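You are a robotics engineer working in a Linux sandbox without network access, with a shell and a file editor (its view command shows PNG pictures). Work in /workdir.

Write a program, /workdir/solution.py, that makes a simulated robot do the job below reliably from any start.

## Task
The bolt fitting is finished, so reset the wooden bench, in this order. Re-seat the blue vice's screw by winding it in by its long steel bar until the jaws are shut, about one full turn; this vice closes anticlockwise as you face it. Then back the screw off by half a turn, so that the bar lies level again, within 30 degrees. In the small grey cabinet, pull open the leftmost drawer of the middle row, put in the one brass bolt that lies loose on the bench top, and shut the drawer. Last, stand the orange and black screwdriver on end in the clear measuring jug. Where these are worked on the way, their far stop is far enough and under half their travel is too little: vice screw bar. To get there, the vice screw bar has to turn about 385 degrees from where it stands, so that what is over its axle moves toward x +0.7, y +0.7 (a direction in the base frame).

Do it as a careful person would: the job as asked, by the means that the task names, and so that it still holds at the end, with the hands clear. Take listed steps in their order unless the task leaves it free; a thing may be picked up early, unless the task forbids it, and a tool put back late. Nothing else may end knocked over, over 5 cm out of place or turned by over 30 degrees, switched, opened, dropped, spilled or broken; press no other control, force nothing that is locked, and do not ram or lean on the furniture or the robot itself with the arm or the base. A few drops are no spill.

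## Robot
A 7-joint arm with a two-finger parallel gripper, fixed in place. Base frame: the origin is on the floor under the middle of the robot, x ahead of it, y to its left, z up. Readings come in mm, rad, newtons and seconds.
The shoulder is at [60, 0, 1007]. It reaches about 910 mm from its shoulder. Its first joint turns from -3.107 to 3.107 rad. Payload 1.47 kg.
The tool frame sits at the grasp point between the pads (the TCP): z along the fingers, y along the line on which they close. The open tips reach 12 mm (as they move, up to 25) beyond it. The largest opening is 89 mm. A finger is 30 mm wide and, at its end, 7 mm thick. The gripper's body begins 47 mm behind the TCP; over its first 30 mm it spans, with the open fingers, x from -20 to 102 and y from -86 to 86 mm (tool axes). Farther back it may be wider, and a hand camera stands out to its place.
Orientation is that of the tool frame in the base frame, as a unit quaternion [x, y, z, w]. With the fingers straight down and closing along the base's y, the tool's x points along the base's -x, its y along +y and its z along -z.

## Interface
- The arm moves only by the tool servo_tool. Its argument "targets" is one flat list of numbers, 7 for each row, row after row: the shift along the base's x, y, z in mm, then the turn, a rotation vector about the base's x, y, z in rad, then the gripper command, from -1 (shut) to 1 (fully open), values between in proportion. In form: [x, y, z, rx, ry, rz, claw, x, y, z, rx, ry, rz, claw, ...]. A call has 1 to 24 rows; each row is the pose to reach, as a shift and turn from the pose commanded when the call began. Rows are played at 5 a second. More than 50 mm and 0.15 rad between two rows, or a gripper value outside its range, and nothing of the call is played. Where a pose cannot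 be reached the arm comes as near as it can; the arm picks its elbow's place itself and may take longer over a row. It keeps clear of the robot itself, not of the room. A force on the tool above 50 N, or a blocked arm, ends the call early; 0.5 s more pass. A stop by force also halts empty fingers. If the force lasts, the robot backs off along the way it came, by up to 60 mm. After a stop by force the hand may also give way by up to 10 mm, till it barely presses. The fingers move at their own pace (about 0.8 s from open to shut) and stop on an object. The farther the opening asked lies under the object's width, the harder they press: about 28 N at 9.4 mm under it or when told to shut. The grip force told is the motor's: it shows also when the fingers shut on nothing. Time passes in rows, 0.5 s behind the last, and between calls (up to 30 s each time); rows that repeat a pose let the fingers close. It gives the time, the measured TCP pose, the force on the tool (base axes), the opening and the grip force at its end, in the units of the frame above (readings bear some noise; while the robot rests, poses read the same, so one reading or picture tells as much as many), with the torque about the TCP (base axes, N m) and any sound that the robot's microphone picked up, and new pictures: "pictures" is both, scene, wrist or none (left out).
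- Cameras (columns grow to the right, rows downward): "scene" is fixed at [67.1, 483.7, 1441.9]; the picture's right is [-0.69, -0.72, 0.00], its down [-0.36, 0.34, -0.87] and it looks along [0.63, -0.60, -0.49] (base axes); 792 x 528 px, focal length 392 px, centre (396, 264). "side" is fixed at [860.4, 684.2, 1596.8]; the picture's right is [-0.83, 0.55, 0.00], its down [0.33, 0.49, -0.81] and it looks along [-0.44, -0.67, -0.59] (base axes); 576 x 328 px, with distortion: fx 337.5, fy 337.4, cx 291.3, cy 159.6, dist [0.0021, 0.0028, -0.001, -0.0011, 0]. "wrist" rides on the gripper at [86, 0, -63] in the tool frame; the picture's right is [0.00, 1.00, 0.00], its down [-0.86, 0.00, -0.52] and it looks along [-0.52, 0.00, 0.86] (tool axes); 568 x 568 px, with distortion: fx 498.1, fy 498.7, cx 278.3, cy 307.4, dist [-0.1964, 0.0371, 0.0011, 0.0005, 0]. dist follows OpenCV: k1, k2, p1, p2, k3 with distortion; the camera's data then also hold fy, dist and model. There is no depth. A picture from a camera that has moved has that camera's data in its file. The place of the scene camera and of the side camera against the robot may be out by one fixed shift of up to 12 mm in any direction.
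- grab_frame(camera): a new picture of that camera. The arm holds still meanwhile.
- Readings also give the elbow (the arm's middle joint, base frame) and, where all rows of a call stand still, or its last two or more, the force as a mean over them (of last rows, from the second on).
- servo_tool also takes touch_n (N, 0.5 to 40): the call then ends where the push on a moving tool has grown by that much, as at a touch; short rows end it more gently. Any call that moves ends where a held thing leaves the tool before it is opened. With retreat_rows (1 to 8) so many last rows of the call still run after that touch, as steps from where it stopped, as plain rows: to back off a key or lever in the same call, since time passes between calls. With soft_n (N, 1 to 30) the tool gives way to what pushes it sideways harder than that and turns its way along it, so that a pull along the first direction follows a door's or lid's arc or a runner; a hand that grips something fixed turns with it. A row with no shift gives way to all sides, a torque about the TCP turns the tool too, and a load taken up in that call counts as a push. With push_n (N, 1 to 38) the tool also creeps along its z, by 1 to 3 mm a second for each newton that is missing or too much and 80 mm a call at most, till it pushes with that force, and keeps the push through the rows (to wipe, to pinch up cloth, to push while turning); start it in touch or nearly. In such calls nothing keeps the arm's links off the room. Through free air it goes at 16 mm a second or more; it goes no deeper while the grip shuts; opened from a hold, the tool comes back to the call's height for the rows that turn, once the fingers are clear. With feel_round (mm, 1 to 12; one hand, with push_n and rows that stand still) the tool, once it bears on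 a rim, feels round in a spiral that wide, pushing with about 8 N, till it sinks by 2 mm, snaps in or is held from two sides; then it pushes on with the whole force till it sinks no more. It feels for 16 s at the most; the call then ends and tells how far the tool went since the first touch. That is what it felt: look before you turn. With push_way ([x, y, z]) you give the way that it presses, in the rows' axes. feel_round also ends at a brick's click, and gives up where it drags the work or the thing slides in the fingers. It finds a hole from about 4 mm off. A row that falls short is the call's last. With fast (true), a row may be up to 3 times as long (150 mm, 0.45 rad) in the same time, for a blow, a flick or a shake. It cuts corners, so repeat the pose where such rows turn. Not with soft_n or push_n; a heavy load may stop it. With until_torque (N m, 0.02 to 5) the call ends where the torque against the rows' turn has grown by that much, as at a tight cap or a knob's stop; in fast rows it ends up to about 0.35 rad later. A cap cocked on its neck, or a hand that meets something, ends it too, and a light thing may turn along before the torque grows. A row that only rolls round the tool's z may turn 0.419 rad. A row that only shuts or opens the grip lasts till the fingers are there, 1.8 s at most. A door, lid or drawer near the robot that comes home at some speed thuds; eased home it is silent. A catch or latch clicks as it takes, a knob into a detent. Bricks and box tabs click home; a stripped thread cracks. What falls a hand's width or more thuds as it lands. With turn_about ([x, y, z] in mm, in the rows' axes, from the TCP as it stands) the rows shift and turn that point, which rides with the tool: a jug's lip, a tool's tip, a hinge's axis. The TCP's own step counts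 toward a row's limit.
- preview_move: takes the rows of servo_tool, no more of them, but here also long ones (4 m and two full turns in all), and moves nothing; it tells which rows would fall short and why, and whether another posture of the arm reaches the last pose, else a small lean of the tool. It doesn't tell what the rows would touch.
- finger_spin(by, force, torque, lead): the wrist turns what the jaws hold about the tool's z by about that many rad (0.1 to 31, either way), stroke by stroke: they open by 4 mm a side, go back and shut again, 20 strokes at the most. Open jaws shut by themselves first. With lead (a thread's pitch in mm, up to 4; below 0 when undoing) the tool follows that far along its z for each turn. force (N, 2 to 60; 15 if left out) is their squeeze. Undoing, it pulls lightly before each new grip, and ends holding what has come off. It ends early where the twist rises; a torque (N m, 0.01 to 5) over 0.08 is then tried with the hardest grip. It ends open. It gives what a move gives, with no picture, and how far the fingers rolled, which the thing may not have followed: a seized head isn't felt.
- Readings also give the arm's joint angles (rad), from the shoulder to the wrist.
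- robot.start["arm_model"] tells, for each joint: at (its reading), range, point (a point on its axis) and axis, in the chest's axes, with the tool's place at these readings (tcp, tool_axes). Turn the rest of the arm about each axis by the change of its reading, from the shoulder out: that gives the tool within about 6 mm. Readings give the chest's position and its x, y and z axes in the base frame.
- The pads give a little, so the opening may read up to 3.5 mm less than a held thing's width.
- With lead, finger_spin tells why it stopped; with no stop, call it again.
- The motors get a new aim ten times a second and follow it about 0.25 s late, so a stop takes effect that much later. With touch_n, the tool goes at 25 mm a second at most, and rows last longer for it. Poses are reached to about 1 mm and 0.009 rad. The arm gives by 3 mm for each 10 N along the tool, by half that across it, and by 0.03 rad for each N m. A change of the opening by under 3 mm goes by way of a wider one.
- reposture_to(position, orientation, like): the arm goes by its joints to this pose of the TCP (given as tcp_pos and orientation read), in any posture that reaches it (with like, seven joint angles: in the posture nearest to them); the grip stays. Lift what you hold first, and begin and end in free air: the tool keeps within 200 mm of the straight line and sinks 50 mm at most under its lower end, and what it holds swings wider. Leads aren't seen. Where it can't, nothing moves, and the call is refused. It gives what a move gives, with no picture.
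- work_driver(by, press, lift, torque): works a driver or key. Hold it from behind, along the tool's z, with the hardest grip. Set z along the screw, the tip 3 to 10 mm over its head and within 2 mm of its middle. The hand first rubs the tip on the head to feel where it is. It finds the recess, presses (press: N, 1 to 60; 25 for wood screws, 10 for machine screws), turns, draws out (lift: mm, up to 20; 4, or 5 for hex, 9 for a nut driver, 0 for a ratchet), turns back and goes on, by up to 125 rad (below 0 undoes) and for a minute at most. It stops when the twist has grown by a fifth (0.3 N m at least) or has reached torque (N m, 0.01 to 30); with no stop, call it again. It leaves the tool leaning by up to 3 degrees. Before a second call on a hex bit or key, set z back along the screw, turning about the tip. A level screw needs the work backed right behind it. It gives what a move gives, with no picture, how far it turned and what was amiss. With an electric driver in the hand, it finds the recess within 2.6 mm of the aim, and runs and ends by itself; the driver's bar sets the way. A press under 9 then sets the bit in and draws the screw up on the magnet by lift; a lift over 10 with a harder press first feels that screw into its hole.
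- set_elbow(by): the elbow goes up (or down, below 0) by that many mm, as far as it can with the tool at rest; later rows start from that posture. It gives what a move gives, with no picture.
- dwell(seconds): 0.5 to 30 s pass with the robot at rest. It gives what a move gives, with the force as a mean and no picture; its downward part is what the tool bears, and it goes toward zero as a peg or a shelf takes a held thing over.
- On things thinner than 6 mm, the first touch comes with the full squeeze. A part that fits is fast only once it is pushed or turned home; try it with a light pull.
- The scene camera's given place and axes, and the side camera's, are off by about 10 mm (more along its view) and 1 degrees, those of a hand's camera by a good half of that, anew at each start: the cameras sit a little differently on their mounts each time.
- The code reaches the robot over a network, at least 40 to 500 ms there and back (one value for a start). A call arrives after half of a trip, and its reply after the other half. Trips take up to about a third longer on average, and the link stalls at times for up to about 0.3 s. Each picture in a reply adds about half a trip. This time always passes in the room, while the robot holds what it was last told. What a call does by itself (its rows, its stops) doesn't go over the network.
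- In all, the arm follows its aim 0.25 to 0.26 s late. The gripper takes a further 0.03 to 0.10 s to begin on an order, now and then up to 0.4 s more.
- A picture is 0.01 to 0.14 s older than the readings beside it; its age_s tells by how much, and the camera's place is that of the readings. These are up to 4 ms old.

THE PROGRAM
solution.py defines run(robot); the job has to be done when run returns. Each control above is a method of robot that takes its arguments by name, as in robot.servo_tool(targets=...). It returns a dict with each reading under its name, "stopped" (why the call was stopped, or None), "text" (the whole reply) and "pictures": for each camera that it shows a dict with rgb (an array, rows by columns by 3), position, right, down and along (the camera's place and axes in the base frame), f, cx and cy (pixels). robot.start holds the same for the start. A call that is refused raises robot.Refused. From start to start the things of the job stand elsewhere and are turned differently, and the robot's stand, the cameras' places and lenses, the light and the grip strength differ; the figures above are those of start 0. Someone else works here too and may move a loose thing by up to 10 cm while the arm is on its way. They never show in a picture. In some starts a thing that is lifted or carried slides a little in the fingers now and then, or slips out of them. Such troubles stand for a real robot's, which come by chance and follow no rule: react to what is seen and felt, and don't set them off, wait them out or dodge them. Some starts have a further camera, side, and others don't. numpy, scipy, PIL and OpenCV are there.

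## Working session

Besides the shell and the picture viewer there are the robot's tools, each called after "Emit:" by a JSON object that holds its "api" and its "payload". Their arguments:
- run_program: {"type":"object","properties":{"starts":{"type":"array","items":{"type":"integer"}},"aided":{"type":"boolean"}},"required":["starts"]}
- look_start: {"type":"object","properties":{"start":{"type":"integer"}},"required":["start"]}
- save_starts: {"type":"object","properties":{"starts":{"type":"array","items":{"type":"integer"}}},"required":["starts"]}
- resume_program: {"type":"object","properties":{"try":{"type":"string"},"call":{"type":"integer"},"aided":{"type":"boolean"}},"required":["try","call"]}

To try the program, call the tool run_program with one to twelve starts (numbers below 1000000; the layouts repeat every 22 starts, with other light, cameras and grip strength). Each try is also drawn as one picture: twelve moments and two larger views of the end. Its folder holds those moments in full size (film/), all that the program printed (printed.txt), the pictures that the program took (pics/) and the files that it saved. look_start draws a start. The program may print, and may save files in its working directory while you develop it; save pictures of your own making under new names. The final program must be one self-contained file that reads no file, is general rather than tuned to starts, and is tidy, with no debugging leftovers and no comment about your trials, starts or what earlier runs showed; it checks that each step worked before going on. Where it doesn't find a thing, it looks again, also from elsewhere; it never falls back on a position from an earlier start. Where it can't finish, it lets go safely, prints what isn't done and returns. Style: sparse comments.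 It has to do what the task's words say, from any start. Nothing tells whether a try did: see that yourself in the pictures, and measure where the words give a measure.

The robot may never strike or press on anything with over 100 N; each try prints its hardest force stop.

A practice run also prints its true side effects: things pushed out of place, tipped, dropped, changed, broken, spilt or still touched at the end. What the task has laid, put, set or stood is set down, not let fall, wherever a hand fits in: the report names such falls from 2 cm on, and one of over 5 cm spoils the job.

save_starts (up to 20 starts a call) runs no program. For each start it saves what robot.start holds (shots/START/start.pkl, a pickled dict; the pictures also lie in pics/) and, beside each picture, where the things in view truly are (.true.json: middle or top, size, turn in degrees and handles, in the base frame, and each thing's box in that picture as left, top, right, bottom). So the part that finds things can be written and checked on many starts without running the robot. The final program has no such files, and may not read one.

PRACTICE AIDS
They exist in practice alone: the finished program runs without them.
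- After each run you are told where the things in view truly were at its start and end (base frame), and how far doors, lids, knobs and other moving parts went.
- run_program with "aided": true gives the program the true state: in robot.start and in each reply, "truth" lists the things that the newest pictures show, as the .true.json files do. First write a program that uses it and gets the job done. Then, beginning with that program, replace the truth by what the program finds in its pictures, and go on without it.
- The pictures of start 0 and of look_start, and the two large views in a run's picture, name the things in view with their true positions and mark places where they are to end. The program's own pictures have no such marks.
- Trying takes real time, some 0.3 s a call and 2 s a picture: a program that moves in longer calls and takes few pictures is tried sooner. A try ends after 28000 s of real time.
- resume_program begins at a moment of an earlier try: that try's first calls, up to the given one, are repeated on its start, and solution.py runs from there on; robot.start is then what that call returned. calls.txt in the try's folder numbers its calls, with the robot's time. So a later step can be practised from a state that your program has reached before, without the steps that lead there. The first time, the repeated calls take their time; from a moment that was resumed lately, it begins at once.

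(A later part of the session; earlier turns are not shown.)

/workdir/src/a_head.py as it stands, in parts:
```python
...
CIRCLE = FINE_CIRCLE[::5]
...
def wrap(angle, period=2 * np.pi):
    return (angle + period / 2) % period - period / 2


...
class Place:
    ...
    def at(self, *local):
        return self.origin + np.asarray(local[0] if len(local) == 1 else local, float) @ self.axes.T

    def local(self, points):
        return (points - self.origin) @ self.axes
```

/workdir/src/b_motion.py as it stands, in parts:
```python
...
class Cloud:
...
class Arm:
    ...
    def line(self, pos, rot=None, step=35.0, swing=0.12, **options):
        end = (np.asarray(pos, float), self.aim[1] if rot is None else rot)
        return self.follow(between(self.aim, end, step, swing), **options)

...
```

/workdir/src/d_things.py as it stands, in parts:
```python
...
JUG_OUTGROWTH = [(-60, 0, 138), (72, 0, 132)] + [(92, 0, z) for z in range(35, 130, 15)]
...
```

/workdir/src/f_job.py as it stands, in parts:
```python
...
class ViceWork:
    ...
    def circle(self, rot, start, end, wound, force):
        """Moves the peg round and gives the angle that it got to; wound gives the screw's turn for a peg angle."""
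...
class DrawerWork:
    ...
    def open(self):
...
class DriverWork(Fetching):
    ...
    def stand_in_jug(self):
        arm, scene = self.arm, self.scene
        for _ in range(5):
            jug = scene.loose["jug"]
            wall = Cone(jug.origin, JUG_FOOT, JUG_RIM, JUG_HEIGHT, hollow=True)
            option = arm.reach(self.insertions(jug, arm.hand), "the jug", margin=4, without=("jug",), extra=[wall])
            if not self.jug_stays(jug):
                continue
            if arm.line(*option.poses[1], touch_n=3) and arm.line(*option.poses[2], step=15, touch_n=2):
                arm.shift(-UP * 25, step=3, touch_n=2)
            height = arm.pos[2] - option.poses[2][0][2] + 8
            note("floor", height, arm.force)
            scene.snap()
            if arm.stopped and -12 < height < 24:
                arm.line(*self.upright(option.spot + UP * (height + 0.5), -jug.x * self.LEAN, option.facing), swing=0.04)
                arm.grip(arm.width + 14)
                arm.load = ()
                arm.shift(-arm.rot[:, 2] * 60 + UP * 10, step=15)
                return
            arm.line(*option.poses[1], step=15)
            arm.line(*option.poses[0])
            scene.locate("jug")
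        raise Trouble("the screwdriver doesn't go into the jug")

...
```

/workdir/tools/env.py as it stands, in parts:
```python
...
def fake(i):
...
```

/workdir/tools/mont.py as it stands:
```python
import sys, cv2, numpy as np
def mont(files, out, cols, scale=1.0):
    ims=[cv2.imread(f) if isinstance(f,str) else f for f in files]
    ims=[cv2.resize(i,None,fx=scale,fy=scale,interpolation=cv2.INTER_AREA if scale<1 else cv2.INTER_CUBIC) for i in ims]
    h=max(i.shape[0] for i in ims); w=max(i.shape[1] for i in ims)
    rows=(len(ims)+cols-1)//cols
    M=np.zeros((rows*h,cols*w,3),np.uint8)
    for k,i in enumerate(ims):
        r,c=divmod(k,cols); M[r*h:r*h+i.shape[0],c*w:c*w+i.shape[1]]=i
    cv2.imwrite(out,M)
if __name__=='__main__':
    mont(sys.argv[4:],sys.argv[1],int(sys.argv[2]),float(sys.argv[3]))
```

```bash
cd /workdir; cat src/c_camera.py src/e_scene.py
```

```text
# ---------------------------------------------------------------- pictures

class Mount:
    """What the pictures tell about the hand camera itself: its true seat, and how it renders the bench's wood."""

    def __init__(self):
        self.shift, self.twist = np.zeros(3), np.eye(3)
        self.wood = np.log([160.0, 130.0, 103.0])


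class View:
    """An undistorted picture from the hand camera, with the hand and what it holds masked out."""
    SIZE, FOCAL = 640, 480.0
    MIDDLE = (SIZE - 1) / 2

    def __init__(self, picture, mount, pos, rot, parts):
        self.mount, self.given_eye = mount, np.array(picture["position"], float)
        self.given_axes = np.column_stack([picture[k] for k in ("right", "down", "along")])
        lens = [[picture["f"], 0, picture["cx"]], [0, picture.get("fy", picture["f"]), picture["cy"]], [0, 0, 1]]
        ideal = [[self.FOCAL, 0, self.MIDDLE], [0, self.FOCAL, self.MIDDLE], [0, 0, 1]]
        maps = cv2.initUndistortRectifyMap(np.array(lens, float), np.array(picture.get("dist", np.zeros(5)), float), None,
                                           np.array(ideal), (self.SIZE, self.SIZE), cv2.CV_32FC1)
        rgb = np.ascontiguousarray(picture["rgb"], np.uint8)
        self.rgb = cv2.remap(rgb, *maps, cv2.INTER_CUBIC, borderMode=cv2.BORDER_REPLICATE)
        self.valid = cv2.erode(cv2.remap(np.ones(rgb.shape[:2], np.uint8), *maps, cv2.INTER_NEAREST), np.ones((5, 5)))
        for part in parts:
            centres = pos + part[:, :3] @ rot.T
            radii = self.FOCAL * (part[:, 3] + 7) / np.maximum(self.depth(centres), 45)
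            outline = self.project(centres)[:, None] + radii[:, None, None] * CIRCLE[:, :2]
            cv2.fillConvexPoly(self.valid, cv2.convexHull(np.int32(outline).reshape(-1, 2)), 0)
        self.made = {}

    def without(self, solids):
        other = copy(self)
        other.valid, other.made = self.valid.copy(), {tone: self.feature(tone)}
        for solid in solids:
            if (self.depth(solid) > 20).all():
                cv2.fillConvexPoly(other.valid, cv2.convexHull(np.int32(self.project(solid))), 0)
        return other

    @property
    def eye(self):
        return self.given_eye + self.given_axes @ self.mount.shift

    @property
    def axes(self):
        return self.given_axes @ self.mount.twist

    def depth(self, points):
        return (points - self.eye) @ self.axes[:, 2]

    def project(self, points):
        d = (points - self.eye) @ self.axes
        return np.clip(self.MIDDLE + self.FOCAL * d[..., :2] / np.maximum(d[..., 2:], 1.0), -2e4, 2e4)

    def sights(self, pixels):
        flat = (np.asarray(pixels, float) - self.MIDDLE) / self.FOCAL
        return unit(np.concatenate([flat, np.ones_like(flat[..., :1])], -1))

    def on_level(self, pixels, z):
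        rays = self.sights(pixels) @ self.axes.T
        return self.eye + rays * (z - self.eye[2]) / np.minimum(rays[..., 2:], -1e-3)

    def feature(self, make):
        if make not in self.made:
            self.made[make] = np.float32(make(self))
        return self.made[make]

    def sample(self, image, points):
        """The image at these points of the room; NaN where the picture doesn't show them."""
        pixels = np.float32(self.project(points)).reshape(-1, 2)
        rows = np.resize(pixels, (len(pixels) // 1000 + 1, 1000, 2))
        values, seen = (cv2.remap(i, rows, None, cv2.INTER_LINEAR) for i in (image, self.valid))
        values = np.float32(values).reshape(seen.size, *image.shape[2:])
        values[seen.ravel() == 0] = np.nan
        return values[:len(pixels)].reshape(points.shape[:-1] + image.shape[2:])


def keypoints(view):
    grey = cv2.cvtColor(view.rgb, cv2.COLOR_RGB2GRAY)
    found, marks = cv2.SIFT_create(900, contrastThreshold=0.012).detectAndCompute(grey, view.valid)
    if not found:
        return np.zeros((0, 130))
    return np.hstack([[k.pt for k in found], np.sqrt(marks / marks.sum(axis=1, keepdims=True))])


class Matches:
    """Points that two of the views share."""

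    def __init__(self, views):
        self.mount, sides = views[0].mount, ([], [])
        for a, b in combinations(views, 2):
            ka, kb = a.feature(keypoints), b.feature(keypoints)
            if min(len(ka), len(kb)) < 2 or np.linalg.norm(a.eye - b.eye) < 60:
                continue
            pairs = [(m.queryIdx, m.trainIdx) for m, n in cv2.BFMatcher().knnMatch(ka[:, 2:], kb[:, 2:], 2)
                     if m.distance < 0.8 * n.distance]
            for side, view, keys, index in zip(sides, (a, b), (ka, kb), zip(*pairs)):
                side += [(*view.given_eye, *view.given_axes.ravel(), *view.sights(p), *view.rgb[int(p[1]), int(p[0])])
                         for p in keys[list(index), :2]]
        if len(sides[0]) < 20:
            raise Trouble("the pictures have too little in common to measure with")
        self.sides = np.array(sides)
        self.seat = np.r_[self.mount.shift, 500 * Rotation.from_matrix(self.mount.twist).as_rotvec()]

    def rays(self, seat):
        axes = self.sides[..., 3:12].reshape(2, -1, 3, 3)
        sights = self.sides[..., 12:15] @ Rotation.from_rotvec(seat[3:6] / 500).as_matrix().T
        return self.sides[..., :3] + axes @ seat[:3], np.einsum("snij,snj->sni", axes, sights)

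    def meet(self, seat):
        """Where the pairs of rays meet, and by how many pixels they miss each other."""
        eye, ray = self.rays(seat)
        normal, span = np.cross(*ray), eye[1] - eye[0]
        size = np.linalg.norm(normal, axis=-1) + 1e-9
        far = (np.cross(span, ray[::-1]) * normal).sum(-1) / size ** 2
        miss = View.FOCAL * (span * normal).sum(-1) / size / np.hypot(*far)
        return (eye + ray * far[..., None]).mean(axis=0), np.where((far > 150).all(axis=0), miss, 99.0)

    def bench_points(self, gate, spread):
        """The warm-coloured points at the level where most of them lie."""
        points, miss = self.meet(self.seat)
        colour = np.log(self.sides[0, :, 15:] + 4)
        warm = (np.abs(miss) < gate) & (colour[:, 0] - colour[:, 2] > 0.15) & (points[:, 2] > 600)
        if warm.sum() < 8:
            raise Trouble("the bench top isn't seen")
        z = points[warm, 2]
        level = z[np.argmax(np.exp(-((z[:, None] - z[::3]) / spread) ** 2).sum(axis=1))]
        return points[warm][np.abs(z - level) < 2 * spread]

    def calibrate(self):
        """Finds the camera's true seat and the bench's height."""
        def fit(errors, x, scales):
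            for scale in scales:
                weights = 1 / np.sqrt(1 + (errors(x) / scale) ** 2) / np.sqrt(1 + (errors(x) / (3 * scale)) ** 2)
                x = least_squares(lambda x: np.r_[errors(x) * weights / scale, 0.2 * x[:6]], x).x
            return x

        def apart_on_bench(x):
            eye, ray = self.rays(x)
            far = (x[6] - eye[..., 2]) / np.minimum(ray[..., 2], -0.05)
            spots = eye + ray * far[..., None]
            return (View.FOCAL * (spots[0] - spots[1])[:, :2] / np.hypot(*far)[:, None]).ravel()

        self.seat = fit(lambda x: self.meet(x)[1], self.seat, (6, 3, 2, 1, 0.6, 0.5))
        x = np.r_[self.seat, np.median(self.bench_points(2, 3)[:, 2])]
        x = fit(lambda x: np.r_[self.meet(x)[1], apart_on_bench(x)], x, (0.6, 0.6, 0.6))
        self.mount.shift, self.mount.twist = x[:3], Rotation.from_rotvec(x[3:6] / 500).as_matrix()
        return float(x[6])


def tone(view):
    """Redness, yellowness and lightness, as logarithms and against the bench's wood."""
    r, g, b = np.moveaxis(np.log(cv2.GaussianBlur(np.float32(view.rgb), (0, 0), 0.7) + 6) - view.mount.wood, -1, 0)
    return np.dstack([r - g, g - b, (r + g + b) / 3])


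def corners(low, high):
    return np.array(list(product(*zip(low, high))), float)


def cover(view, image, solids):
    """The image's sum over what these convex solids cover; each is its corners and its paint, from 0 to 1."""
    points = np.concatenate([points for points, _ in solids])
    if view.depth(points).min() < 40:
        return 0.0
    pixels = view.project(points)
    (x0, y0), (x1, y1) = np.clip([pixels.min(axis=0) - 2, pixels.max(axis=0) + 3], 0, View.SIZE).astype(int)
    if x0 == x1 or y0 == y1:
        return 0.0
    canvas, pixels = np.zeros((y1 - y0, x1 - x0), np.uint8), np.int32((pixels - [x0, y0]) * 16)
    for points, paint in solids:
        cv2.fillConvexPoly(canvas, cv2.convexHull(pixels[:len(points)]), 255 * paint, cv2.LINE_AA, 4)
        pixels = pixels[len(points):]
    return float(np.vdot(np.float32(canvas), image[y0:y1, x0:x1])) / 255


def climb(score, start, steps, precision=0.03):
    """The parameters near start that score best, and that score."""
    start, steps = np.array(start, float), np.array(steps, float)
    simplex = np.vstack([np.zeros(len(start)), np.eye(len(start))])
    best = minimize(lambda x: -score(start + x * steps), simplex[0], method="Nelder-Mead",
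                    options=dict(initial_simplex=simplex, xatol=precision, fatol=np.inf, maxfev=120 * len(start)))
    return start + best.x * steps, -best.fun


def seen_mean(views, make, points, least=1, otherwise=0.0):
    """A feature's mean over the views that show each point."""
    values = np.array([view.sample(view.feature(make), points) for view in views])
    count = np.isfinite(values).sum(axis=0)
    return np.where(count >= least, np.nansum(values, axis=0) / np.maximum(count, 1), otherwise)


def grid(xs, ys, zs):
    return np.stack(np.meshgrid(xs, ys, zs, indexing="ij"), -1).astype(float)


# ---------------------------------------------------------------- looking

class Scene:
    """What is known of the bench and its things, and the looking that keeps it up to date."""
    FINDERS = {"bolt": find_bolt, "screwdriver": find_driver, "jug": find_jug}

    def __init__(self, arm):
        self.arm, self.room, self.mount = arm, arm.room, Mount()
        self.axis = arm.kin.shoulder * [1, 1, 0]
        self.screens, self.loose = {}, {}
        self.vice = self.cabinet = self.bench = self.overview = self.low = self.high = None

    def snap(self):
        arm = self.arm
        picture = arm.robot.grab_frame(camera="wrist")["pictures"]["wrist"]
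        parts = fingers(max(arm.width, 0.0)) + ([arm.load] if len(arm.load) else [])
        return [View(picture, self.mount, arm.pos, arm.rot, parts)]

    def look_from(self, stances):
        """A view from the best stance that the arm can take, if any; each is eye, target, roll and cost."""
        options = [Option([camera_pose(eye, target, roll)], cost, self.arm.hand) for eye, target, roll, cost in stances]
        try:
            self.arm.reach(options, "a place to look from", margin=20)
        except Blocked:
            return []
        return self.snap()

    def look_at(self, target, yaw, pitch, distance):
        opaque = [self.room.things[name] for name in ("cabinet", "drawer", "lamp") if name in self.room.things]
        stances = []
        for aside, steeper, farther in product((0, 20, -20, 45, -45), (0, -12, 10, -28), (1, 1.3)):
            down = np.radians(min(pitch + steeper, 88))
            eye = target + distance * farther * (UP * np.sin(down) - heading(yaw + np.radians(aside)) * np.cos(down))
            sight = np.linspace(eye, target + unit(eye - target) * 70, 10)
            cost = abs(aside) / 30 + abs(steeper) / 15 + 2 * (farther - 1)
            cost += 3 * any(thing.distance(sight).min() < 10 for thing in opaque)
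            stances += [(eye, target, roll, cost + abs(roll) / 60) for roll in (0, 40, -40)]
        return self.look_from(stances)

    def sweep(self, azimuths, outward=150):
        views, height = [], UP * (self.arm.kin.shoulder[2] + 460)
        for way in map(heading, np.radians(azimuths)):
            eyes = [(self.axis + way * r + height, abs(r - 450) / 100) for r in (450, 490, 400)]
            views += self.look_from([(eye, eye + way * outward - UP * 300, 0, cost) for eye, cost in eyes])
        return views

    def take_wood(self, views, points):
        colours = np.concatenate([view.sample(np.float32(view.rgb), points).reshape(-1, 3) for view in views])
        self.mount.wood = np.log(np.nanmedian(colours, axis=0) + 6)
        for view in views:
            view.made = {keypoints: view.feature(keypoints)}

    def survey(self):
        arm, shoulder = self.arm, self.arm.kin.shoulder
        self.room.things.update(near=Beyond(shoulder, 300, min(shoulder[2] + 170, arm.pos[2] - 50)),
                                far=Beyond(shoulder, 620, shoulder[2] + 340))
        side, views, trouble = 1 if arm.pos[1] > 0 else -1, [], None
        for azimuths, outward in (((70, 35, 0, -35, -70), 150), ((-90, -52, -17, 17, 52, 90), 220)):
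            views += self.sweep(side * np.array(azimuths), outward)
            try:
                self.first_sight(views)
                break
            except Trouble as error:
                trouble = error
        else:
            raise trouble
        middle = (self.vice.at(VICE.middle) + self.cabinet.at(0, DRAWER_Y, 170)) / 2
        facing, height = bearing(middle - self.axis), shoulder[2] + 460
        for aside, roll, rise in ((45, 60, 10), (0, 0, 60), (0, -80, -30), (-45, -60, 10)):
            views += self.look_from([(self.axis + heading(facing + np.radians(aside * k)) * 400 + UP * (height + rise),
                                      middle, roll * m, 2 - k - m) for k in (1, 0.7, 0.4) for m in (1, 0.7)])
        self.measure(views)
        for name in ("near", "far"):
            del self.room.things[name]
        self.note("jug", self.screened(views), self.low, self.high)
        views += self.look_at(self.cabinet.at(-230, 30, 0), self.bench.yaw, 82, 480)
        views += self.look_at(self.cabinet.at(0, DRAWER_Y, 100), self.cabinet.yaw, 30, 380)
        views += self.look_at(self.vice.at(40, 0, 60), self.vice.yaw, 55, 350)
        self.measure(views)
        self.overview = self.screened(views)
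        for name in self.FINDERS:
            self.note(name, self.overview, self.low, self.high)

    def first_sight(self, views):
        if len(views) < 2:
            raise Trouble("the arm can't look round")
        points = Matches(views).bench_points(15, 15)
        self.take_wood(views, points[:, None] + CIRCLE * 25)
        top = np.median(points[:, 2])
        self.vice, self.cabinet = VICE.find(views, top, 105), CABINET.find(views, top, 60)
        if self.vice is None or self.cabinet is None:
            raise Trouble("the %s isn't seen" % ("vice" if self.vice is None else "cabinet"))

    def measure(self, views):
        """Calibrates the camera on these views, then places the fixed things and what the arm must keep off."""
        top = Matches(views).calibrate()
        self.take_wood(views, Place([*self.cabinet.origin[:2], top], self.cabinet.yaw).at(
            grid(np.arange(-350, -10, 10), np.arange(-80, 420, 10), [0])))
        for step in (15, 3):
            self.vice, self.cabinet = (shape.fit(views, Place([*place.origin[:2], top], place.yaw), step)[0]
                                       for shape, place in ((VICE, self.vice), (CABINET, self.cabinet)))
        self.furnish()
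        shade = find_lamp(views, self.bench, (140, self.low[1], 250), (*self.high, 500))
        if shade is not None:
            self.room.things["lamp"] = Cloud(np.vstack([shade + self.bench.x * d for d in range(0, 300, 15)]), 6)

    def furnish(self):
        vice, cabinet, things = self.vice, self.cabinet, self.room.things
        self.bench = bench = Place(vice.at(BENCH_EDGE, 0, 0), vice.yaw)
        self.screens = {"cabinet": cabinet.at(corners(*CABINET_SIZE))}
        self.screens.update({k: vice.at(points) for k, (points, _) in enumerate(VICE.layers[0][1])})
        extent = bench.local(np.vstack(list(self.screens.values())))
        back, right, left = extent[:, 0].max() + 50, extent[:, 1].min() - 60, extent[:, 1].max() + 40
        self.low, self.high = np.array([0.0, right]), np.array([back, left])
        self.room.bench = Box(bench, (0, -3000, -900), (3000, 3000, 0))
        things.update(cabinet=Box(cabinet, (-16, -198, 0), CABINET_SIZE[1]),
                      vice=Box(vice, (30, -84, 0), (184, 84, 128)), slide=Box(vice, (4, -37, 30), (40, 37, 100)),
                      bar=Box(vice, (-22, -90, SCREW_HEIGHT - 90), (-3, 90, SCREW_HEIGHT + 90)),
                      hub=Box(vice, (-33, -15, SCREW_HEIGHT - 15), (4, 15, SCREW_HEIGHT + 15)),
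                      wall=Box(bench, (back, -3000, -900), (3000, 3000, 2000)),
                      right=Box(bench, (-20, -3000, -900), (3000, right, 340)),
                      left=Box(bench, (-3000, left + 200, -900), (3000, 3000, 120)))

    def screened(self, views):
        return [view.without(self.screens.values()) for view in views]

    def note(self, name, views, low, high):
        """Looks for a loose thing in these views, within this part of the bench, and remembers where it is."""
        low, high = np.maximum(low, self.low), np.minimum(high, self.high)
        place = self.FINDERS[name](views, Area(self.bench, low, high)) if views and (high > low + 20).all() else None
        if place is not None:
            self.remember(name, place, handle_ways(views, place) if name == "jug" else ())
        return place

    def remember(self, name, place, ways=()):
        self.loose[name] = place
        if name == "jug":
            self.room.things.update(jug=Cone(place.origin, JUG_FOOT + 1, JUG_RIM + 1, JUG_HEIGHT),
                                    handle=Cloud(np.vstack([way.at(JUG_OUTGROWTH) for way in ways]), 13))
        elif name == "screwdriver":
            self.room.things[name] = Cloud(place.at(DRIVER_SPINE[:, :3]), 15)

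    def recheck(self, name, views, reach=130):
        if name not in self.loose:
            return None
        middle, reach = self.bench.local(self.loose[name].origin)[:2], reach + (110 if name == "screwdriver" else 50)
        return self.note(name, self.screened(views), middle - reach, middle + reach)

    def locate(self, name):
        """Where a loose thing is now: looks where it was last seen, then over the whole bench."""
        for wide in (False, True, True):
            if wide or name not in self.loose:
                self.search(name)
            if name not in self.loose:
                continue
            for aside, pitch, distance in ((0, 72, 380), (35, 58, 450)):
                target = self.loose[name].origin + UP * (60 if name == "jug" else 0)
                views = self.look_at(target, bearing(target - self.axis) + np.radians(aside), pitch, distance)
                if self.recheck(name, views):
                    return self.loose[name], views
            del self.loose[name]
        raise Trouble("the %s can't be found" % name)

    def search(self, name):
        views, lean = [], self.arm.random.uniform(-0.5, 0.5)
        spots = [self.bench.at(*(self.low + (self.high - self.low) * share), 0)
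                 for share in ((0.45, 0.5), (0.5, 0.75), (0.2, 0.7), (0.2, 0.45), (0.25, 0.2), (0.5, 0.3))]
        for k, spot in enumerate(spots):
            views += self.screened(self.look_at(spot, bearing(spot - self.axis) + lean, (60, 75)[k % 2], 520))
            if k >= 2 and self.note(name, views, self.low, self.high):
                return
```

```bash
cd /workdir; cat src/d_things.py; cat tools/env.py tools/dev.py /tmp/t9.py
```

```text
# ---------------------------------------------------------------- finding things

def ramp(x, view):
    return np.clip(x, -1, 1) * view.valid


def coolness(view):
    return -view.feature(tone)[..., :2].sum(axis=-1)


def blue(view):
    return ramp((view.feature(coolness) - 0.75) / 0.15, view)


def slate(view):
    cool, light = view.feature(coolness), view.feature(tone)[..., 2]
    return ramp(np.minimum(np.minimum(cool - 0.3, 0.62 - cool) / 0.05, (light + 0.8) / 0.1), view)


def brass(view):
    red, yellow = view.feature(tone)[..., 0], view.feature(tone)[..., 1]
    return ramp((yellow - 0.8 * np.maximum(red, 0) - 0.14) / 0.12, view)


def orange(view):
    red, yellow, light = np.moveaxis(view.feature(tone), -1, 0)
    return ramp(np.minimum(np.minimum(red - 0.13, yellow + 0.02) / 0.08, (light + 0.9) / 0.15), view)


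def black(view):
    return ramp(np.minimum((-0.35 - view.feature(tone)[..., 2]) / 0.2, (view.feature(coolness) - 0.1) / 0.08), view)


def steel(view):
    """Thin things that are darker and greyer than what is round them."""
    mark = view.feature(coolness) - 0.5 * view.feature(tone)[..., 2]
    return ramp((mark - cv2.GaussianBlur(mark, (0, 0), 8) - 0.03) / 0.08, view)


def on_wood(view):
    cool, light = cv2.blur(view.feature(coolness), (3, 3)), view.feature(tone)[..., 2]
    return view.valid * cv2.erode(np.uint8((cool < 0.25) & (cool > -0.13) & (light > -0.75)), np.ones((5, 5)))


def haze(view):
    """Wood seen through clear plastic is a little greyer than the wood round it."""
    cool, wood = np.minimum(view.feature(coolness), 0.13), view.feature(on_wood)
    around = cv2.GaussianBlur(cool * wood, (0, 0), 14) / (cv2.GaussianBlur(wood, (0, 0), 14) + 1e-3)
    return np.clip((cool - 0.7 * around - 0.012) / 0.025, -1, 1) * wood


def visible(view):
    return view.valid


def rod(x0, r0, x1, r1, z):
    return np.vstack([CIRCLE[::2, ::-1] * r + (x, 0, z) for x, r in ((x0, r0), (x1, r1))])


class Shape:
    """A thing's look: for each colour feature, convex solids in the thing's own frame with their paint."""

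    def __init__(self, *layers):
        self.layers = layers
        self.middle = np.vstack([points for _, solids in layers for points, _ in solids]).mean(axis=0)

    def score(self, views, place, make=None):
        return sum(cover(view, view.feature(make or own), [(place.at(points), paint) for points, paint in solids])
                   for view in views for own, solids in self.layers)

    def placed(self, x, y, yaw, top):
        return Place(np.array([x, y, top]) - Place([0, 0, 0], yaw).at(self.middle * [1, 1, 0]), yaw)

    def fit(self, views, place, step, precision=0.03):
        """The best place near this one, and how well the colours agree there, from -1 to 1."""
        x, score = climb(lambda x: self.score(views, self.placed(*x, place.origin[2])),
                         [*place.at(self.middle)[:2], place.yaw], [step, step, step / 100], precision)
        place = self.placed(*x, place.origin[2])
        return place, score / max(self.score(views, place, visible), 100.0)

    def find(self, views, top, spread):
        """Looks round the largest patches of the shape's colour, turned by up to spread degrees from the robot."""
        patches = []
        for view in views:
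            mask = np.uint8(cv2.blur(view.feature(self.layers[0][0]), (25, 25)) > -0.4) & (view.valid > 0)
            mask &= cv2.dilate(np.uint8(cv2.blur(view.feature(self.layers[0][0]), (5, 5)) > 0.5), np.ones((15, 15)))
            _, _, stats, centres = cv2.connectedComponentsWithStats(mask)
            for area, spot in zip(stats[1:, 4], view.on_level(centres[1:], top + self.middle[2])):
                if area > 600 and view.depth(spot) < 1200:
                    patches.append((area * view.depth(spot) ** 2, spot))
        spots = [spot for _, spot in sorted(patches, key=lambda p: -p[0])[:5]]
        if not spots:
            return None
        trials = [max((self.placed(*spot[:2], bearing(spot) + np.radians(d), top) for spot in spots),
                      key=lambda place: self.score(views, place)) for d in range(-spread, spread + 1, 30)]
        fits = [self.fit(views, place, 30, 0.15) for place in trials]
        best = max(fits, key=lambda fit: self.score(views, fit[0]))[0]
        place, share = self.fit(views, best, 6, 0.05)
        return place if share > 0.5 else None


VICE = Shape((blue, [(corners((x0, -y, z0), (x1, y, z1)), paint) for x0, x1, y, z0, z1, paint in (
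    (4, 47, 35, 32, 90, 1), (32, 90, 70, 100, 125, 1), (59, 182, 82, 3, 13, 1), (67, 176, 38, 6, 70, 1),
    (66, 101, 43, 6, 120, 1), (50, 72, 75, 125, 127, 0))]))
SCREW_HEIGHT, BAR_X, BAR_HALF, SCREW_PITCH, BENCH_EDGE = 46.0, -16.0, 82.0, 6.0, 58.0

CABINET_SIZE = (0, -197.5, 3), (156, 197.5, 301)
CABINET = Shape((slate, [(corners(*CABINET_SIZE), 1)]))
DRAWER_Y, DRAWER_FLOOR, DRAWER_TOP, TAB_HEIGHT, TAB_WIDTH = 145.5, 109.0, 192.0, 154.0, 56.0

BOLT = Shape((brass, [(rod(-24.5, 3.3, 24.5, 3.3, 4), 1)]))
DRIVER_AXIS, DRIVER_TIP, DRIVER_BUTT = 15.0, 101.0, -103.0
DRIVER = Shape((orange, [(rod(-102, 11, -88, 16, DRIVER_AXIS), 1), (rod(-25, 13, -1, 12, DRIVER_AXIS), 1),
                         (rod(-84, 17, -29, 14, DRIVER_AXIS), 0)]),
               (black, [(rod(-86, 16, -27, 13, DRIVER_AXIS), 1)]),
               (steel, [(rod(8, 3, DRIVER_TIP, 3, DRIVER_AXIS), 1)]))
DRIVER_SPINE = np.array([(x, 0, DRIVER_AXIS, r) for x, r in (
    (-88, 16), (-70, 17), (-50, 16), (-30, 14), (-12, 13), (12, 4), (34, 4), (56, 4), (78, 4), (97, 4))], float)

JUG_FOOT, JUG_RIM, JUG_HEIGHT, JUG_FLOOR = 48.5, 60.0, 145.0, 5.0


def jug_body(grown=0.0):
    return np.vstack([CIRCLE * (JUG_FOOT + grown), CIRCLE * (JUG_RIM + grown) + UP * JUG_HEIGHT])


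JUG_OUTGROWTH = [(-60, 0, 138), (72, 0, 132)] + [(92, 0, z) for z in range(35, 130, 15)]
JUG_BODY = Shape((haze, [(jug_body(), 1)]))
JUG = Shape((haze, [(jug_body(), 1), (corners((58, -11, 126), (92, 11, 142)), 1),
                    (corners((88, -11, 28), (102, 11, 130)), 1),
                    (np.array([(-72, 0, 145), (-45, -38, 145), (-45, 38, 145), (-58, 0, 112)]), 1)]))


def bar_angle(views, vice):
    """Degrees by which the bar's left end stands above level, and how clearly the views show it."""
    angles, radii = np.radians(np.arange(-90, 90, 1.5)), np.r_[-76:-21:3, 22:77:3]
    along = np.cos(angles)[:, None] * vice.y + np.sin(angles)[:, None] * UP
    best = np.zeros(len(angles))
    for depth, side in product((BAR_X, BAR_X + 3, BAR_X + 6), (-2, 0, 2)):
        line = vice.at(depth, side, SCREW_HEIGHT) + radii[:, None] * along[:, None]
        contrasts = []
        for view in views:
            across = unit(np.cross(along[:, None], line - view.eye))
            t = [view.sample(view.feature(tone), line + across * d) * [3, 3, 1] for d in (-7, -2.5, 2.5, 7)]
            edges = np.minimum(np.linalg.norm(t[0] - t[1], axis=-1), np.linalg.norm(t[2] - t[3], axis=-1))
            contrasts.append(np.nan_to_num(np.minimum(edges, 0.3)).mean(axis=1))
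        best = np.maximum(best, np.mean(contrasts, axis=0))
    peak = np.argmax(cv2.blur(np.tile(best, 3)[None], (3, 1))[0, len(best):2 * len(best)])
    others = np.abs(wrap(angles - angles[peak], np.pi)) > 0.25
    return np.degrees(angles[peak]), best[peak] / max(best[others].max(), 0.02)


class Area:
    """A patch of the bench top, as a grid in the bench's frame."""
    STEP = 2.0

    def __init__(self, bench, low, high):
        self.bench = bench
        self.points = bench.at(grid(*(np.arange(a, b, self.STEP) for a, b in zip(low, high)), [0])[:, :, 0])

    def layer(self, views, make, z, *unseen):
        return np.float32(seen_mean(views, make, self.points + UP * z, *unseen))

    def probe(self, layer, cells, yaws, xs, ys):
        """The layer's mean over a pattern of points, for the pattern laid at each cell with each yaw."""
        pattern = grid(xs, ys, [0]).reshape(-1, 3) / self.STEP
        steps = np.rint([Place([0, 0, 0], yaw).at(pattern)[:, :2] for yaw in yaws]).astype(int)
        margin = np.abs(steps).max()
        padded = np.pad(layer, margin)
        return padded.ravel()[((cells + margin) @ [padded.shape[1], 1])[:, None, None] + steps @ [padded.shape[1], 1]].mean(-1)

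    def best(self, scores, cells, yaws):
        n, k = np.unravel_index(np.argmax(scores), scores.shape)
        return Place(self.points[tuple(cells[n])], self.bench.yaw + yaws[k]), scores[n, k]


def find_bolt(views, area):
    layer = (area.layer(views, brass, 4, 2 if len(views) > 2 else 1, -0.5) + 1) / 2
    cells, yaws = np.argwhere(layer > 0.3), np.radians(np.arange(0, 180, 7.5))
    if not len(cells):
        return None
    scores = area.probe(layer, cells, yaws, np.linspace(-21, 21, 8), [0]) \
        - area.probe(layer, cells, yaws, np.linspace(-20, 20, 3), [-14, -10, 10, 14]) * 2 \
        - area.probe(layer, cells, yaws, [-40, -34, 34, 40], [0])
    place, score = area.best(scores, cells, yaws)
    find_bolt.debug = round(score, 2)
    if score < 0.45:
        return None
    place, share = BOLT.fit(views, place, 2, 0.1)
    find_bolt.debug = round(score, 2), round(share, 2)
    return place if share > 0 else None


def find_driver(views, area):
    oranges, blacks, steels = (np.maximum(area.layer(views, make, DRIVER_AXIS), 0) for make in (orange, black, steel))
    cells, yaws = np.argwhere(oranges[::2, ::2] > 0.3) * 2, np.radians(np.arange(0, 360, 6))
    if not len(cells):
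        return None
    collar, butt, grip, shaft, beside = (area.probe(layer, cells, yaws, xs, ys) for layer, xs, ys in (
        (oranges, (-7, 0, 7), (-7, 7)), (oranges, (-86, -80), (-8, 8)), (blacks, (-65, -45, -25), (-8, 8)),
        (steels, range(22, 110, 12), [0]), (oranges, (-80, -40, 0), (-30, 30))))
    place, score = area.best(np.cbrt(collar * butt * grip) * (1 + 0.5 * shaft) - beside, cells, yaws)
    if score < 0.3:
        return None
    starts = Place(place.at(13, 0, 0), place.yaw), Place(place.at(-90, 0, 0), place.yaw + np.pi)
    place, share = max((DRIVER.fit(views, start, 4, 0.05) for start in starts), key=lambda f: DRIVER.score(views, f[0]))
    find_driver.debug = round(score, 2), round(share, 2)
    return place if share > 0.35 else None


def find_jug(views, area):
    """The jug's foot, turned toward its handle."""
    ticks = np.arange(-80, 81, area.STEP)
    r, scores, fits = np.hypot(ticks[:, None], ticks), 0, []
    for z in (10, 70, 130):
        radius = np.interp(z, (0, JUG_HEIGHT), (JUG_FOOT, JUG_RIM))
        disc, band = r < radius, (r > radius) & (r < radius + 20)
        scores += cv2.filter2D(area.layer(views, haze, z), -1, disc / disc.sum() - 0.7 * band / band.sum(),
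                               borderType=cv2.BORDER_CONSTANT)
    for _ in range(4):
        foot = area.points[np.unravel_index(np.argmax(scores), scores.shape)]
        scores[np.linalg.norm(area.points - foot, axis=-1) < 50] = -9
        foot = JUG_BODY.fit(views, Place(foot, 0), 10, 0.15)[0].origin
        place = max((Place(foot, yaw) for yaw in np.radians(np.arange(0, 360, 15))), key=lambda p: JUG.score(views, p))
        place = JUG.fit(views, place, 4, 0.1)[0]
        fits.append((outline_contrast(views, place), place))
        if fits[-1][0] > 1.2:
            break
    find_jug.debug = [round(f[0], 2) for f in fits]
    contrast, place = max(fits, key=lambda fit: fit[0])
    return place if contrast > 0.85 else None


def handle_ways(views, jug):
    """Every way in which the jug's handle may point, for all that the views show."""
    places = [Place(jug.origin, jug.yaw + d) for d in np.radians(np.arange(0, 360, 20))]
    scores = np.array([JUG.score(views, place) for place in places])
    return [place for place, score in zip(places, scores) if score >= (scores.max() + np.median(scores)) / 2]


def outline_contrast(views, jug):
    """How much hazier it is just inside the jug's outline than just outside it, from -2 to 2."""
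    def sums(make):
        return np.diff([sum(cover(v, v.feature(make), [(jug.at(jug_body(grown)), 1)]) for v in views)
                        for grown in (-9, -1, 1, 9)])[::2]

    inside, outside = sums(haze) / np.maximum(sums(on_wood), 0.5 * sums(visible) + 1500)
    return inside - outside


def find_standing_driver(views, jug):
    """The lean in degrees of a screwdriver that stands in the jug, or None."""
    def stood(x):
        tip = jug.at(x[0], x[1], JUG_FLOOR)
        along = unit(tip - jug.at(x[2], x[3], JUG_HEIGHT))
        place = Place(tip, 0)
        place.axes = axes_from(np.cross(along, jug.y), along)
        place.origin = tip - place.axes @ [DRIVER_TIP, 0, DRIVER_AXIS]
        return place

    starts = [np.r_[way[:2] * foot, way[:2] * 44] for way in CIRCLE for foot in (-40, 0, 30)]
    starts = sorted(starts, key=lambda x: -DRIVER.score(views, stood(x)))[:3]
    x, score = max((climb(lambda x: DRIVER.score(views, stood(x)), x, [8] * 4, 0.1) for x in starts), key=lambda f: f[1])
    share = score / max(DRIVER.score(views, stood(x), visible), 300)
    find_standing_driver.debug = x, share
    inside = np.hypot(*x[:2]) < JUG_FOOT + 12 and np.hypot(*x[2:]) < JUG_RIM + 5
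    return np.degrees(np.arccos(-stood(x).axes[2, 0])) if inside and share > 0.3 else None


def gloom(view):
    cool = cv2.blur(view.feature(coolness), (5, 5))
    dark = np.minimum((-0.4 - view.feature(tone)[..., 2]) / 0.15, np.minimum(0.65 - cool, cool - 0.12) / 0.08)
    return ramp(cv2.morphologyEx(dark, cv2.MORPH_OPEN, np.ones((9, 9))), view)


def gloom_spread(view):
    return cv2.blur(view.feature(gloom), (51, 51))


def find_lamp(views, bench, low, high):
    """Points on the shade of a dark lamp over the bench, if there is one."""
    def shade(x, heights=(-40, 25, 65)):
        axes = axes_from(UP + np.r_[np.clip(x[3:], -0.6, 0.6), 0], bench.x)
        return x[:3] + np.vstack([CIRCLE * np.interp(h, (-40, 25, 65), (67, 33, 27)) + UP * h for h in heights]) @ axes.T

    def score(x, make=gloom):
        return sum(cover(view, view.feature(make), [(shade(x), 1)]) for view in views)

    points = bench.at(grid(*(np.arange(a, b, 16.0) for a, b in zip(low, high)))).reshape(-1, 3)
    votes = np.array([view.sample(view.feature(gloom_spread), points) for view in views])
    votes = np.nansum(np.minimum(votes, 3 * votes), axis=0)
    x = np.r_[points[np.argmax(votes)], 0, 0]
    for step in (20, 8):
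        x, best = climb(score, x, [step] * 3 + [step / 150] * 2, 0.1)
    find_lamp.debug = x, votes.max(), best / score(x, visible), shade(x)
    return shade(x, np.linspace(-40, 80, 9)) if votes.max() > 1.2 and best > 0.3 * score(x, visible) else None
import sys; sys.path.insert(0,'/workdir/tools')
import glob, pickle, json, time
exec(''.join(open(f).read() for f in sorted(glob.glob('/workdir/src/*.py'))))
np.set_printoptions(precision=2,suppress=True,linewidth=170)
from mont import mont
def start_of(i): return pickle.load(open(f'/workdir/shots/{i}/start.pkl','rb'))
def truth(i):
    th={}
    for f in sorted(glob.glob(f'/workdir/shots/{i}/pics/*.true.json')):
        for t in json.load(open(f))['things']:
            if t['name']=='brass bolt' and t['centre'][2]>900: continue
            th[t['name']]=t
    return th
def bench_of(th):
    v=th['vice screw bar']; return Place([*v['pivot'][:2],840],bearing(v['axis']))
def jug_of(th):
    j=th['measuring jug']; return np.array([*j['centre'][:2],840.])-heading(np.radians(j['yaw']))*16
STARTS=[23,26,6,10,14,39,20,19,33,9]
def load(s):
    f=sorted(glob.glob(f'/workdir/runs/01[12]_start{s}/data.pkl'))[-1]
    th,log,sp=pickle.load(open(f,'rb')); m=Mount(); V={}
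    for tag,pic,p,R,w,tr in log: V.setdefault(tag,[]).append(View(pic,m,p,R,fingers(w)))
    return th,V,m
def bgr(v): return np.ascontiguousarray(v.rgb[...,::-1])
def loadc(s):
    th,V,m=load(s); m.shift,m.twist,z=pickle.load(open(f'/workdir/view/cal{s}.pkl','rb')); B=bench_of(th)
    P=B.at(np.stack(np.broadcast_arrays(np.arange(80,420,10.)[:,None],np.arange(-600,-100,10.)[None],0.),-1))
    m.wood=np.log(np.nanmedian(np.array([v.sample(np.float32(v.rgb),P) for v in V['ring2']]).reshape(-1,3),axis=0)+6)
    return th,V,m,B
def rec(run):
    R=pickle.load(open(glob.glob(f'/workdir/runs/*{run}/rec.pkl')[-1],'rb')); m=Mount(); m.__dict__.update(R['mount']); V=[]
    for p,pos,rot,parts in R['log']:
        p['rgb']=cv2.imdecode(p['rgb'],1); V.append(View(p,m,pos,rot,parts)); V[-1].pos=pos; V[-1].rot=rot
    return R,V,m
def note(*a): pass
class FakeRobot:
    class Refused(Exception): pass
    def __init__(s,i): s.start=start_of(i)
def fake(i):
    th=truth(i); B=bench_of(th); arm=Arm(FakeRobot(i),Room()); sc=Scene(arm); sc.vice=B; sc.cabinet=Place(B.at(432,-520,0),B.yaw); sc.furnish()
    ax=axes_from(UP+B.x*.37,B.x); sh=B.at(401,-81,369)+np.vstack([CIRCLE*np.interp(h,(-40,25,65),(67,33,27))+UP*h for h in np.linspace(-40,80,9)])@ax.T
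    arm.room.things['lamp']=Cloud(np.vstack([sh+B.x*d for d in range(0,300,15)]),6)
    yaw=np.radians(th['measuring jug']['yaw']); J=Place(jug_of(th)+heading(yaw)*1.5,yaw); sc.remember('jug',J,[J])
    if 'cross screwdriver' in th:
        sd=th['cross screwdriver']; c=np.array(sd['centre'],float); sc.remember('screwdriver',Place([*c[:2],840],bearing(c-sd['handles'][0])))
    sc.remember('bolt',Place(B.at(197,-219,0),B.yaw)); arm.q=np.array([bearing(B.at(200,-200,0)),0,0,1.8,0,1,0.])
    return arm,sc,B


import pickle, time
_LOG, _T0, _JOB = [], time.time(), []
np.set_printoptions(precision=1, suppress=True, linewidth=200)
def note(*a):
    j = _JOB[0]
    f = lambda x: '%.1f' % x if isinstance(x, (float, np.floating)) else str(x)[:60]
    with open('notes.txt', 'a') as o: o.write('%d/%d ' % (j.arm.reply['clock'], time.time() - _T0) + ' '.join(map(f, a)) + '\n')
_init = Job.__init__
def _i(self, robot):
    _init(self, robot); _JOB.append(self)
Job.__init__ = _i
_vinit = View.__init__
def _v(self, picture, mount, pos, rot, parts):
    p = dict(picture); p['rgb'] = cv2.imencode('.jpg', np.ascontiguousarray(picture['rgb']), [1, 97, cv2.IMWRITE_JPEG_SAMPLING_FACTOR, cv2.IMWRITE_JPEG_SAMPLING_FACTOR_444])[1]
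    _LOG.append((p, pos, rot, parts)); note('pic', len(_LOG) - 1); _vinit(self, picture, mount, pos, rot, parts)
View.__init__ = _v
_reach = Arm.reach
def _r(self, options, what, *a, **k):
    try: o = _reach(self, options, what, *a, **k)
    except Trouble as e:
        note('reach', what, e); raise
    note('reach', what, 'cost', float(o.cost), float(o.total), 'gap', float(o.gap), o.q); return o
Arm.reach = _r
_note = Scene.note
def _n(self, name, *a):
    p = _note(self, name, *a)
    note('find', name, None if p is None else p.origin, None if p is None else np.degrees(p.yaw), getattr(self.FINDERS[name], 'debug', '')); return p
Scene.note = _n
_run = run
def run(robot):
    try: _run(robot)
    finally:
        s = _JOB[0].scene; P = lambda p: None if p is None else (p.origin, p.yaw)
        pickle.dump(dict(log=_LOG, mount=s.mount.__dict__, vice=P(s.vice), cabinet=P(s.cabinet), loose={k: P(v) for k, v in s.loose.items()}), open('rec.pkl', 'wb'))
        note('end', P(s.vice), P(s.cabinet))
exec(open('/workdir/tools/env.py').read())
def best(arm,opts,**k):
    f=arm.choose(list(opts),**k)
    return f[0] if f else None
d=lambda o: 'NONE' if o is None else '%.1f/%.1f g%d'%(o.cost,o.total,o.gap)
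for i in range(22):
    arm,sc,B=fake(i); t=time.time()
    if 'screwdriver' not in sc.loose: arm,sc,B=fake(i+22)
    o=[i,'vice',d(best(arm,ViceWork(arm,sc).options(90),margin=2))]
    D=DrawerWork(arm,sc); o+=['drw',d(best(arm,D.options(True),margin=2))]; D.note_out(120)
    W=BoltWork(arm,sc,D); o+=['bolt',d(best(arm,W.grips(sc.loose['bolt']),margin=4)),d(best(arm,W.places(hand_spheres(5,[(0,0,22,6),(20,0,22,6),(-20,0,22,6)])),margin=4,without=('drawer',)))]
    D.note_out(0); S=DriverWork(arm,sc); P=sc.loose['screwdriver']
    g=best(arm,S.grips(P,True),margin=7,without=('screwdriver',)); o+=['sd',d(g)]
    if g is None: o+=[d(best(arm,S.grips(P,False),margin=4,without=('screwdriver',)))]; g=next(S.grips(P,True))
    p,r=g.poses[1]; S.grip=P.local(p),P.axes.T@r; load=np.column_stack([(P.at(DRIVER_SPINE[:,:3])-p)@r,DRIVER_SPINE[:,3]]); del arm.room.things['screwdriver']
    J=sc.loose['jug']; g=best(arm,S.insertions(J,hand_spheres(33,load)),margin=4,without=('jug',),extra=[Cone(J.origin,JUG_FOOT,JUG_RIM,JUG_HEIGHT,True)])
    print(*o,'jug',d(g),None if g is None else g.q.round(1),round(time.time()-t,1))
R,V,m=rec('013_start0'); m.shift*=0; m.twist=np.eye(3); vs=V[:5]
sc.mount=m
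try: sc.first_sight(vs)
except Trouble as e: print(e)
P=Matches(vs).bench_points(15,15); print(len(P),np.median(P[:,2]),np.exp(m.wood),R['mount'])
```

```bash
cd /workdir; python - <<'E'
import re
p='src/d_things.py'; s=open(p).read()
s=s.replace("JUG_OUTGROWTH = [(-60, 0, 138), (72, 0, 132)] + [(92, 0, z) for z in range(35, 130, 15)]",
"JUG_SPOUT, JUG_HANDLE = [(-60, 0, 138)], [(72, 0, 132)] + [(92, 0, z) for z in range(35, 130, 15)]")
open(p,'w').write(s)
p='src/e_scene.py'; s=open(p).read()
s=s.replace("""                                    handle=Cloud(np.vstack([way.at(JUG_OUTGROWTH) for way in ways]), 13))""",
"""                                    spout=Cloud(np.vstack([way.at(JUG_SPOUT) for way in ways]), 13),
                                    handle=Cloud(np.vstack([way.at(JUG_HANDLE) for way in ways]), 13))""")
open(p,'w').write(s)
p='src/f_job.py'; s=open(p).read()
s=s.replace('without=("jug",), extra=[wall]','without=("jug", "spout"), extra=[wall]')
open(p,'w').write(s)
E
sed -i "s/without=('jug',)/without=('jug','spout')/" /tmp/t9.py; python /tmp/t9.py
```

```text
0 vice 0.0/1.2 g14 drw 0.0/1.6 g5 bolt 0.0/1.0 g12 0.0/1.1 g17 sd 0.0/1.7 g19 jug 0.0/1.1 g13 [ 0.2 -0.5 -0.   2.7  0.7 -0.4 -0.6] 3.3
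1 vice 1.1/2.9 g13 drw 0.0/1.5 g5 bolt 0.0/0.8 g12 0.7/1.5 g39 sd 0.0/0.7 g19 jug 0.0/1.1 g9 [-0.  -0.1 -0.   2.3 -0.  -0.4  0. ] 3.0
2 vice 0.0/1.2 g14 drw 0.0/1.6 g5 bolt 0.0/1.0 g12 0.0/1.1 g17 sd 0.0/0.6 g19 jug 0.0/1.1 g13 [ 0.2 -0.5 -0.   2.7  0.7 -0.4 -0.6] 3.0
3 vice 0.0/1.2 g14 drw 0.0/1.6 g5 bolt 0.0/1.0 g12 0.0/1.3 g17 sd 0.0/1.1 g19 jug 0.0/0.9 g13 [-0.2 -0.4  0.1  2.6  0.1 -0.4 -0. ] 2.9
4 vice 0.0/1.5 g14 drw 0.0/1.6 g5 bolt 0.0/1.0 g12 0.7/1.1 g39 sd 0.0/0.6 g17 jug 0.0/0.9 g13 [-0.1 -0.3  0.1  2.5  0.2 -0.4 -0.1] 2.8
5 vice 0.0/1.2 g14 drw 0.0/1.6 g5 bolt 0.0/1.0 g12 0.0/1.1 g17 sd 0.0/0.5 g19 jug 0.0/1.1 g13 [ 0.2 -0.5 -0.   2.7  0.7 -0.4 -0.6] 2.8
6 vice 0.0/1.5 g14 drw 0.0/1.6 g5 bolt NONE 0.7/1.1 g39 sd 0.0/0.5 g19 jug 0.0/1.0 g13 [ 0.  -0.5  0.1  2.6  0.1 -0.4 -0.1] 2.4
7 vice 0.0/1.3 g14 drw 0.0/1.6 g5 bolt 0.0/1.0 g12 0.0/1.2 g17 sd 0.6/1.1 g18 jug 0.0/1.3 g13 [-0.2 -0.4  0.   2.7  0.1 -0.6 -0.1] 2.8
8 vice 0.0/1.3 g14 drw 0.0/1.9 g5 bolt 0.0/1.0 g12 0.0/1.2 g17 sd NONE 0.7/1.5 g17 jug 0.0/1.4 g13 [ 0.4 -0.7 -0.1  2.6  1.1 -0.5 -1.1] 3.2
9 vice 0.0/1.2 g14 drw 0.0/1.6 g5 bolt 0.0/1.0 g12 0.0/1.3 g17 sd NONE NONE jug 0.0/0.9 g13 [-0.2 -0.4  0.1  2.6  0.1 -0.4 -0. ] 3.3
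10 vice 0.0/1.2 g14 drw 0.0/1.6 g5 bolt 0.0/1.0 g12 0.0/1.1 g17 sd 0.7/2.3 g19 jug 0.0/1.2 g13 [-0.1 -0.6  0.   2.6 -0.2 -0.1  0.2] 2.7
11 vice 0.0/1.5 g14 drw 0.0/1.6 g5 bolt 0.0/1.0 g12 0.7/1.1 g39 sd 0.0/0.5 g19 jug 0.0/0.9 g13 [-0.1 -0.3  0.1  2.5  0.2 -0.4 -0.1] 3.0
12 vice 0.0/1.2 g14 drw 0.0/1.6 g5 bolt 0.0/1.0 g12 0.0/1.1 g17 sd 0.0/0.6 g19 jug 0.0/1.1 g13 [ 0.2 -0.5 -0.   2.6  0.7 -0.4 -0.6] 2.4
13 vice 0.0/1.2 g14 drw 0.0/1.6 g5 bolt 0.0/1.0 g12 0.0/1.1 g17 sd 0.0/0.5 g19 jug 0.0/1.1 g13 [ 0.2 -0.5 -0.   2.7  0.7 -0.4 -0.6] 3.3
14 vice 0.0/1.2 g14 drw 0.0/1.8 g5 bolt 0.0/1.0 g12 0.0/1.0 g17 sd NONE NONE jug 0.0/1.4 g13 [ 0.5 -0.7 -0.1  2.7  1.2 -0.5 -1.1] 2.6
15 vice 0.0/1.5 g14 drw 0.0/1.6 g5 bolt 0.0/1.0 g12 0.7/1.1 g39 sd 0.0/0.6 g19 jug 0.0/0.9 g13 [-0.1 -0.3  0.1  2.5  0.2 -0.4 -0.1] 3.0
16 vice 0.0/1.2 g14 drw 0.0/1.8 g5 bolt 0.0/1.0 g12 0.0/1.0 g17 sd 0.0/2.1 g19 jug 0.0/1.4 g13 [ 0.5 -0.7 -0.1  2.7  1.2 -0.5 -1.1] 3.1
17 vice 0.0/1.2 g14 drw 0.0/1.7 g5 bolt 0.0/1.0 g12 0.0/1.1 g18 sd 0.0/1.7 g19 jug 0.0/1.3 g13 [-0.4 -0.6 -0.1  2.6  1.  -0.5 -1. ] 3.6
18 vice 0.0/1.2 g14 drw 0.0/1.6 g5 bolt 0.0/1.0 g12 0.0/1.3 g17 sd NONE 0.0/0.8 g16 jug 0.0/0.9 g13 [-0.2 -0.4  0.1  2.6  0.1 -0.4 -0. ] 3.2
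19 vice 0.0/1.2 g14 drw 0.0/1.8 g5 bolt 0.0/1.0 g12 0.0/1.0 g17 sd NONE 0.0/0.6 g16 jug 0.0/1.4 g13 [ 0.5 -0.7 -0.1  2.7  1.2 -0.5 -1.1] 3.4
20 vice 0.7/2.7 g8 drw 0.0/1.8 g5 bolt 0.0/1.0 g12 0.0/0.7 g18 sd 0.0/1.6 g19 jug 0.0/1.0 g13 [ 0.8 -0.5  0.1  2.7  0.  -0.4  0. ] 3.7
21 vice 0.0/1.2 g14 drw 0.0/1.6 g5 bolt 0.0/1.0 g12 0.7/1.3 g39 sd NONE 0.5/1.0 g19 jug 0.0/0.9 g13 [-0.2 -0.4  0.1  2.6  0.1 -0.4 -0. ] 3.4
the cabinet isn't seen
66 712.2537553763254 [122.57 115.95 101.93] {'shift': array([-0.,  0., -0.]), 'twist': array([[ 1.  , -0.01,  0.  ],
       [ 0.01,  1.  , -0.  ],
       [-0.  ,  0.  ,  1.  ]]), 'wood': array([5.  , 4.84, 4.64], dtype=float32)}
```

```bash
cd /workdir; cat > /tmp/t10.py <<'E'
exec(open('/workdir/tools/env.py').read())
tiles=[]
for i in range(22):
    arm,sc,B=fake(i)
    if 'screwdriver' not in sc.loose: arm,sc,B=fake(i+22)
    im=np.full((330,300,3),255,np.uint8); k=0.3
    px=lambda P: np.int32(np.stack([50-B.local(np.atleast_2d(P))[:,1]*k, 190-B.local(np.atleast_2d(P))[:,0]*k],-1))
    cv2.line(im,tuple(px(B.at(58,200,0))[0]),tuple(px(B.at(58,-900,0))[0]),(0,0,0),1)
    for pts in sc.screens.values(): cv2.fillConvexPoly(im,cv2.convexHull(px(pts)),(150,120,100))
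    J=sc.loose['jug']; cv2.polylines(im,[px(J.at(CIRCLE*60))],True,(0,150,0),1); cv2.polylines(im,[px(J.at([[60,0,0],[102,0,0]]))],True,(0,150,0),3)
    S=sc.loose['screwdriver']; cv2.polylines(im,[px(S.at([[-103,0,0],[0,0,0]]))],True,(0,100,255),8); cv2.polylines(im,[px(S.at([[101,0,0],[0,0,0]]))],True,(0,0,0),2)
    cv2.polylines(im,[px(sc.loose['bolt'].at([[-25,0,0],[25,0,0]]))],True,(0,180,180),2)
    cv2.circle(im,tuple(px(sc.axis)[0]),20,(0,0,200),1)
    cv2.putText(im,str(i),(5,20),0,.7,(0,0,0),2); tiles.append(im)
    print(i,B.local(S.origin)[:2].round(),round(np.degrees(wrap(S.yaw-B.yaw))),B.local(sc.axis)[:2].round(), round(arm.kin.shoulder[2]))
tiles+=[tiles[0]*0]*2
cv2.imwrite('/workdir/view/lay.png',np.vstack([np.hstack(tiles[r*6:r*6+6]) for r in range(4)]))
E
python /tmp/t10.py
```

```text
0 [ 169. -477.] -17 [-184. -597.] 1007
1 [ 113. -383.] -69 [-268. -240.] 1007
2 [ 276. -387.] 87 [-185. -598.] 1007
3 [ 216. -425.] 12 [-235. -598.] 1007
4 [ 295. -327.] -30 [-235. -648.] 1007
5 [ 143. -327.] 141 [-184. -598.] 1007
6 [ 148. -410.] 147 [-235. -648.] 1007
7 [ 229. -354.] -156 [-235. -547.] 1007
8 [ 319. -421.] -165 [-185. -547.] 1007
9 [ 352. -482.] -91 [-235. -598.] 1007
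10 [ 196. -506.] 31 [-185. -598.] 1007
11 [ 298. -396.] -57 [-235. -648.] 1007
12 [ 288. -407.] -26 [-185. -598.] 1007
13 [ 197. -427.] 148 [-185. -597.] 1007
14 [ 335. -286.] 177 [-135. -597.] 1007
15 [ 223. -508.] -28 [-235. -648.] 1007
16 [ 199. -459.] 20 [-135. -597.] 1007
17 [ 145. -488.] -46 [-178. -580.] 1007
18 [ 305. -345.] 168 [-235. -598.] 1007
19 [ 305. -458.] -124 [-135. -597.] 1007
20 [ 164. -361.] 46 [-118. -690.] 1007
21 [ 291. -511.] -162 [-235. -598.] 1007
```

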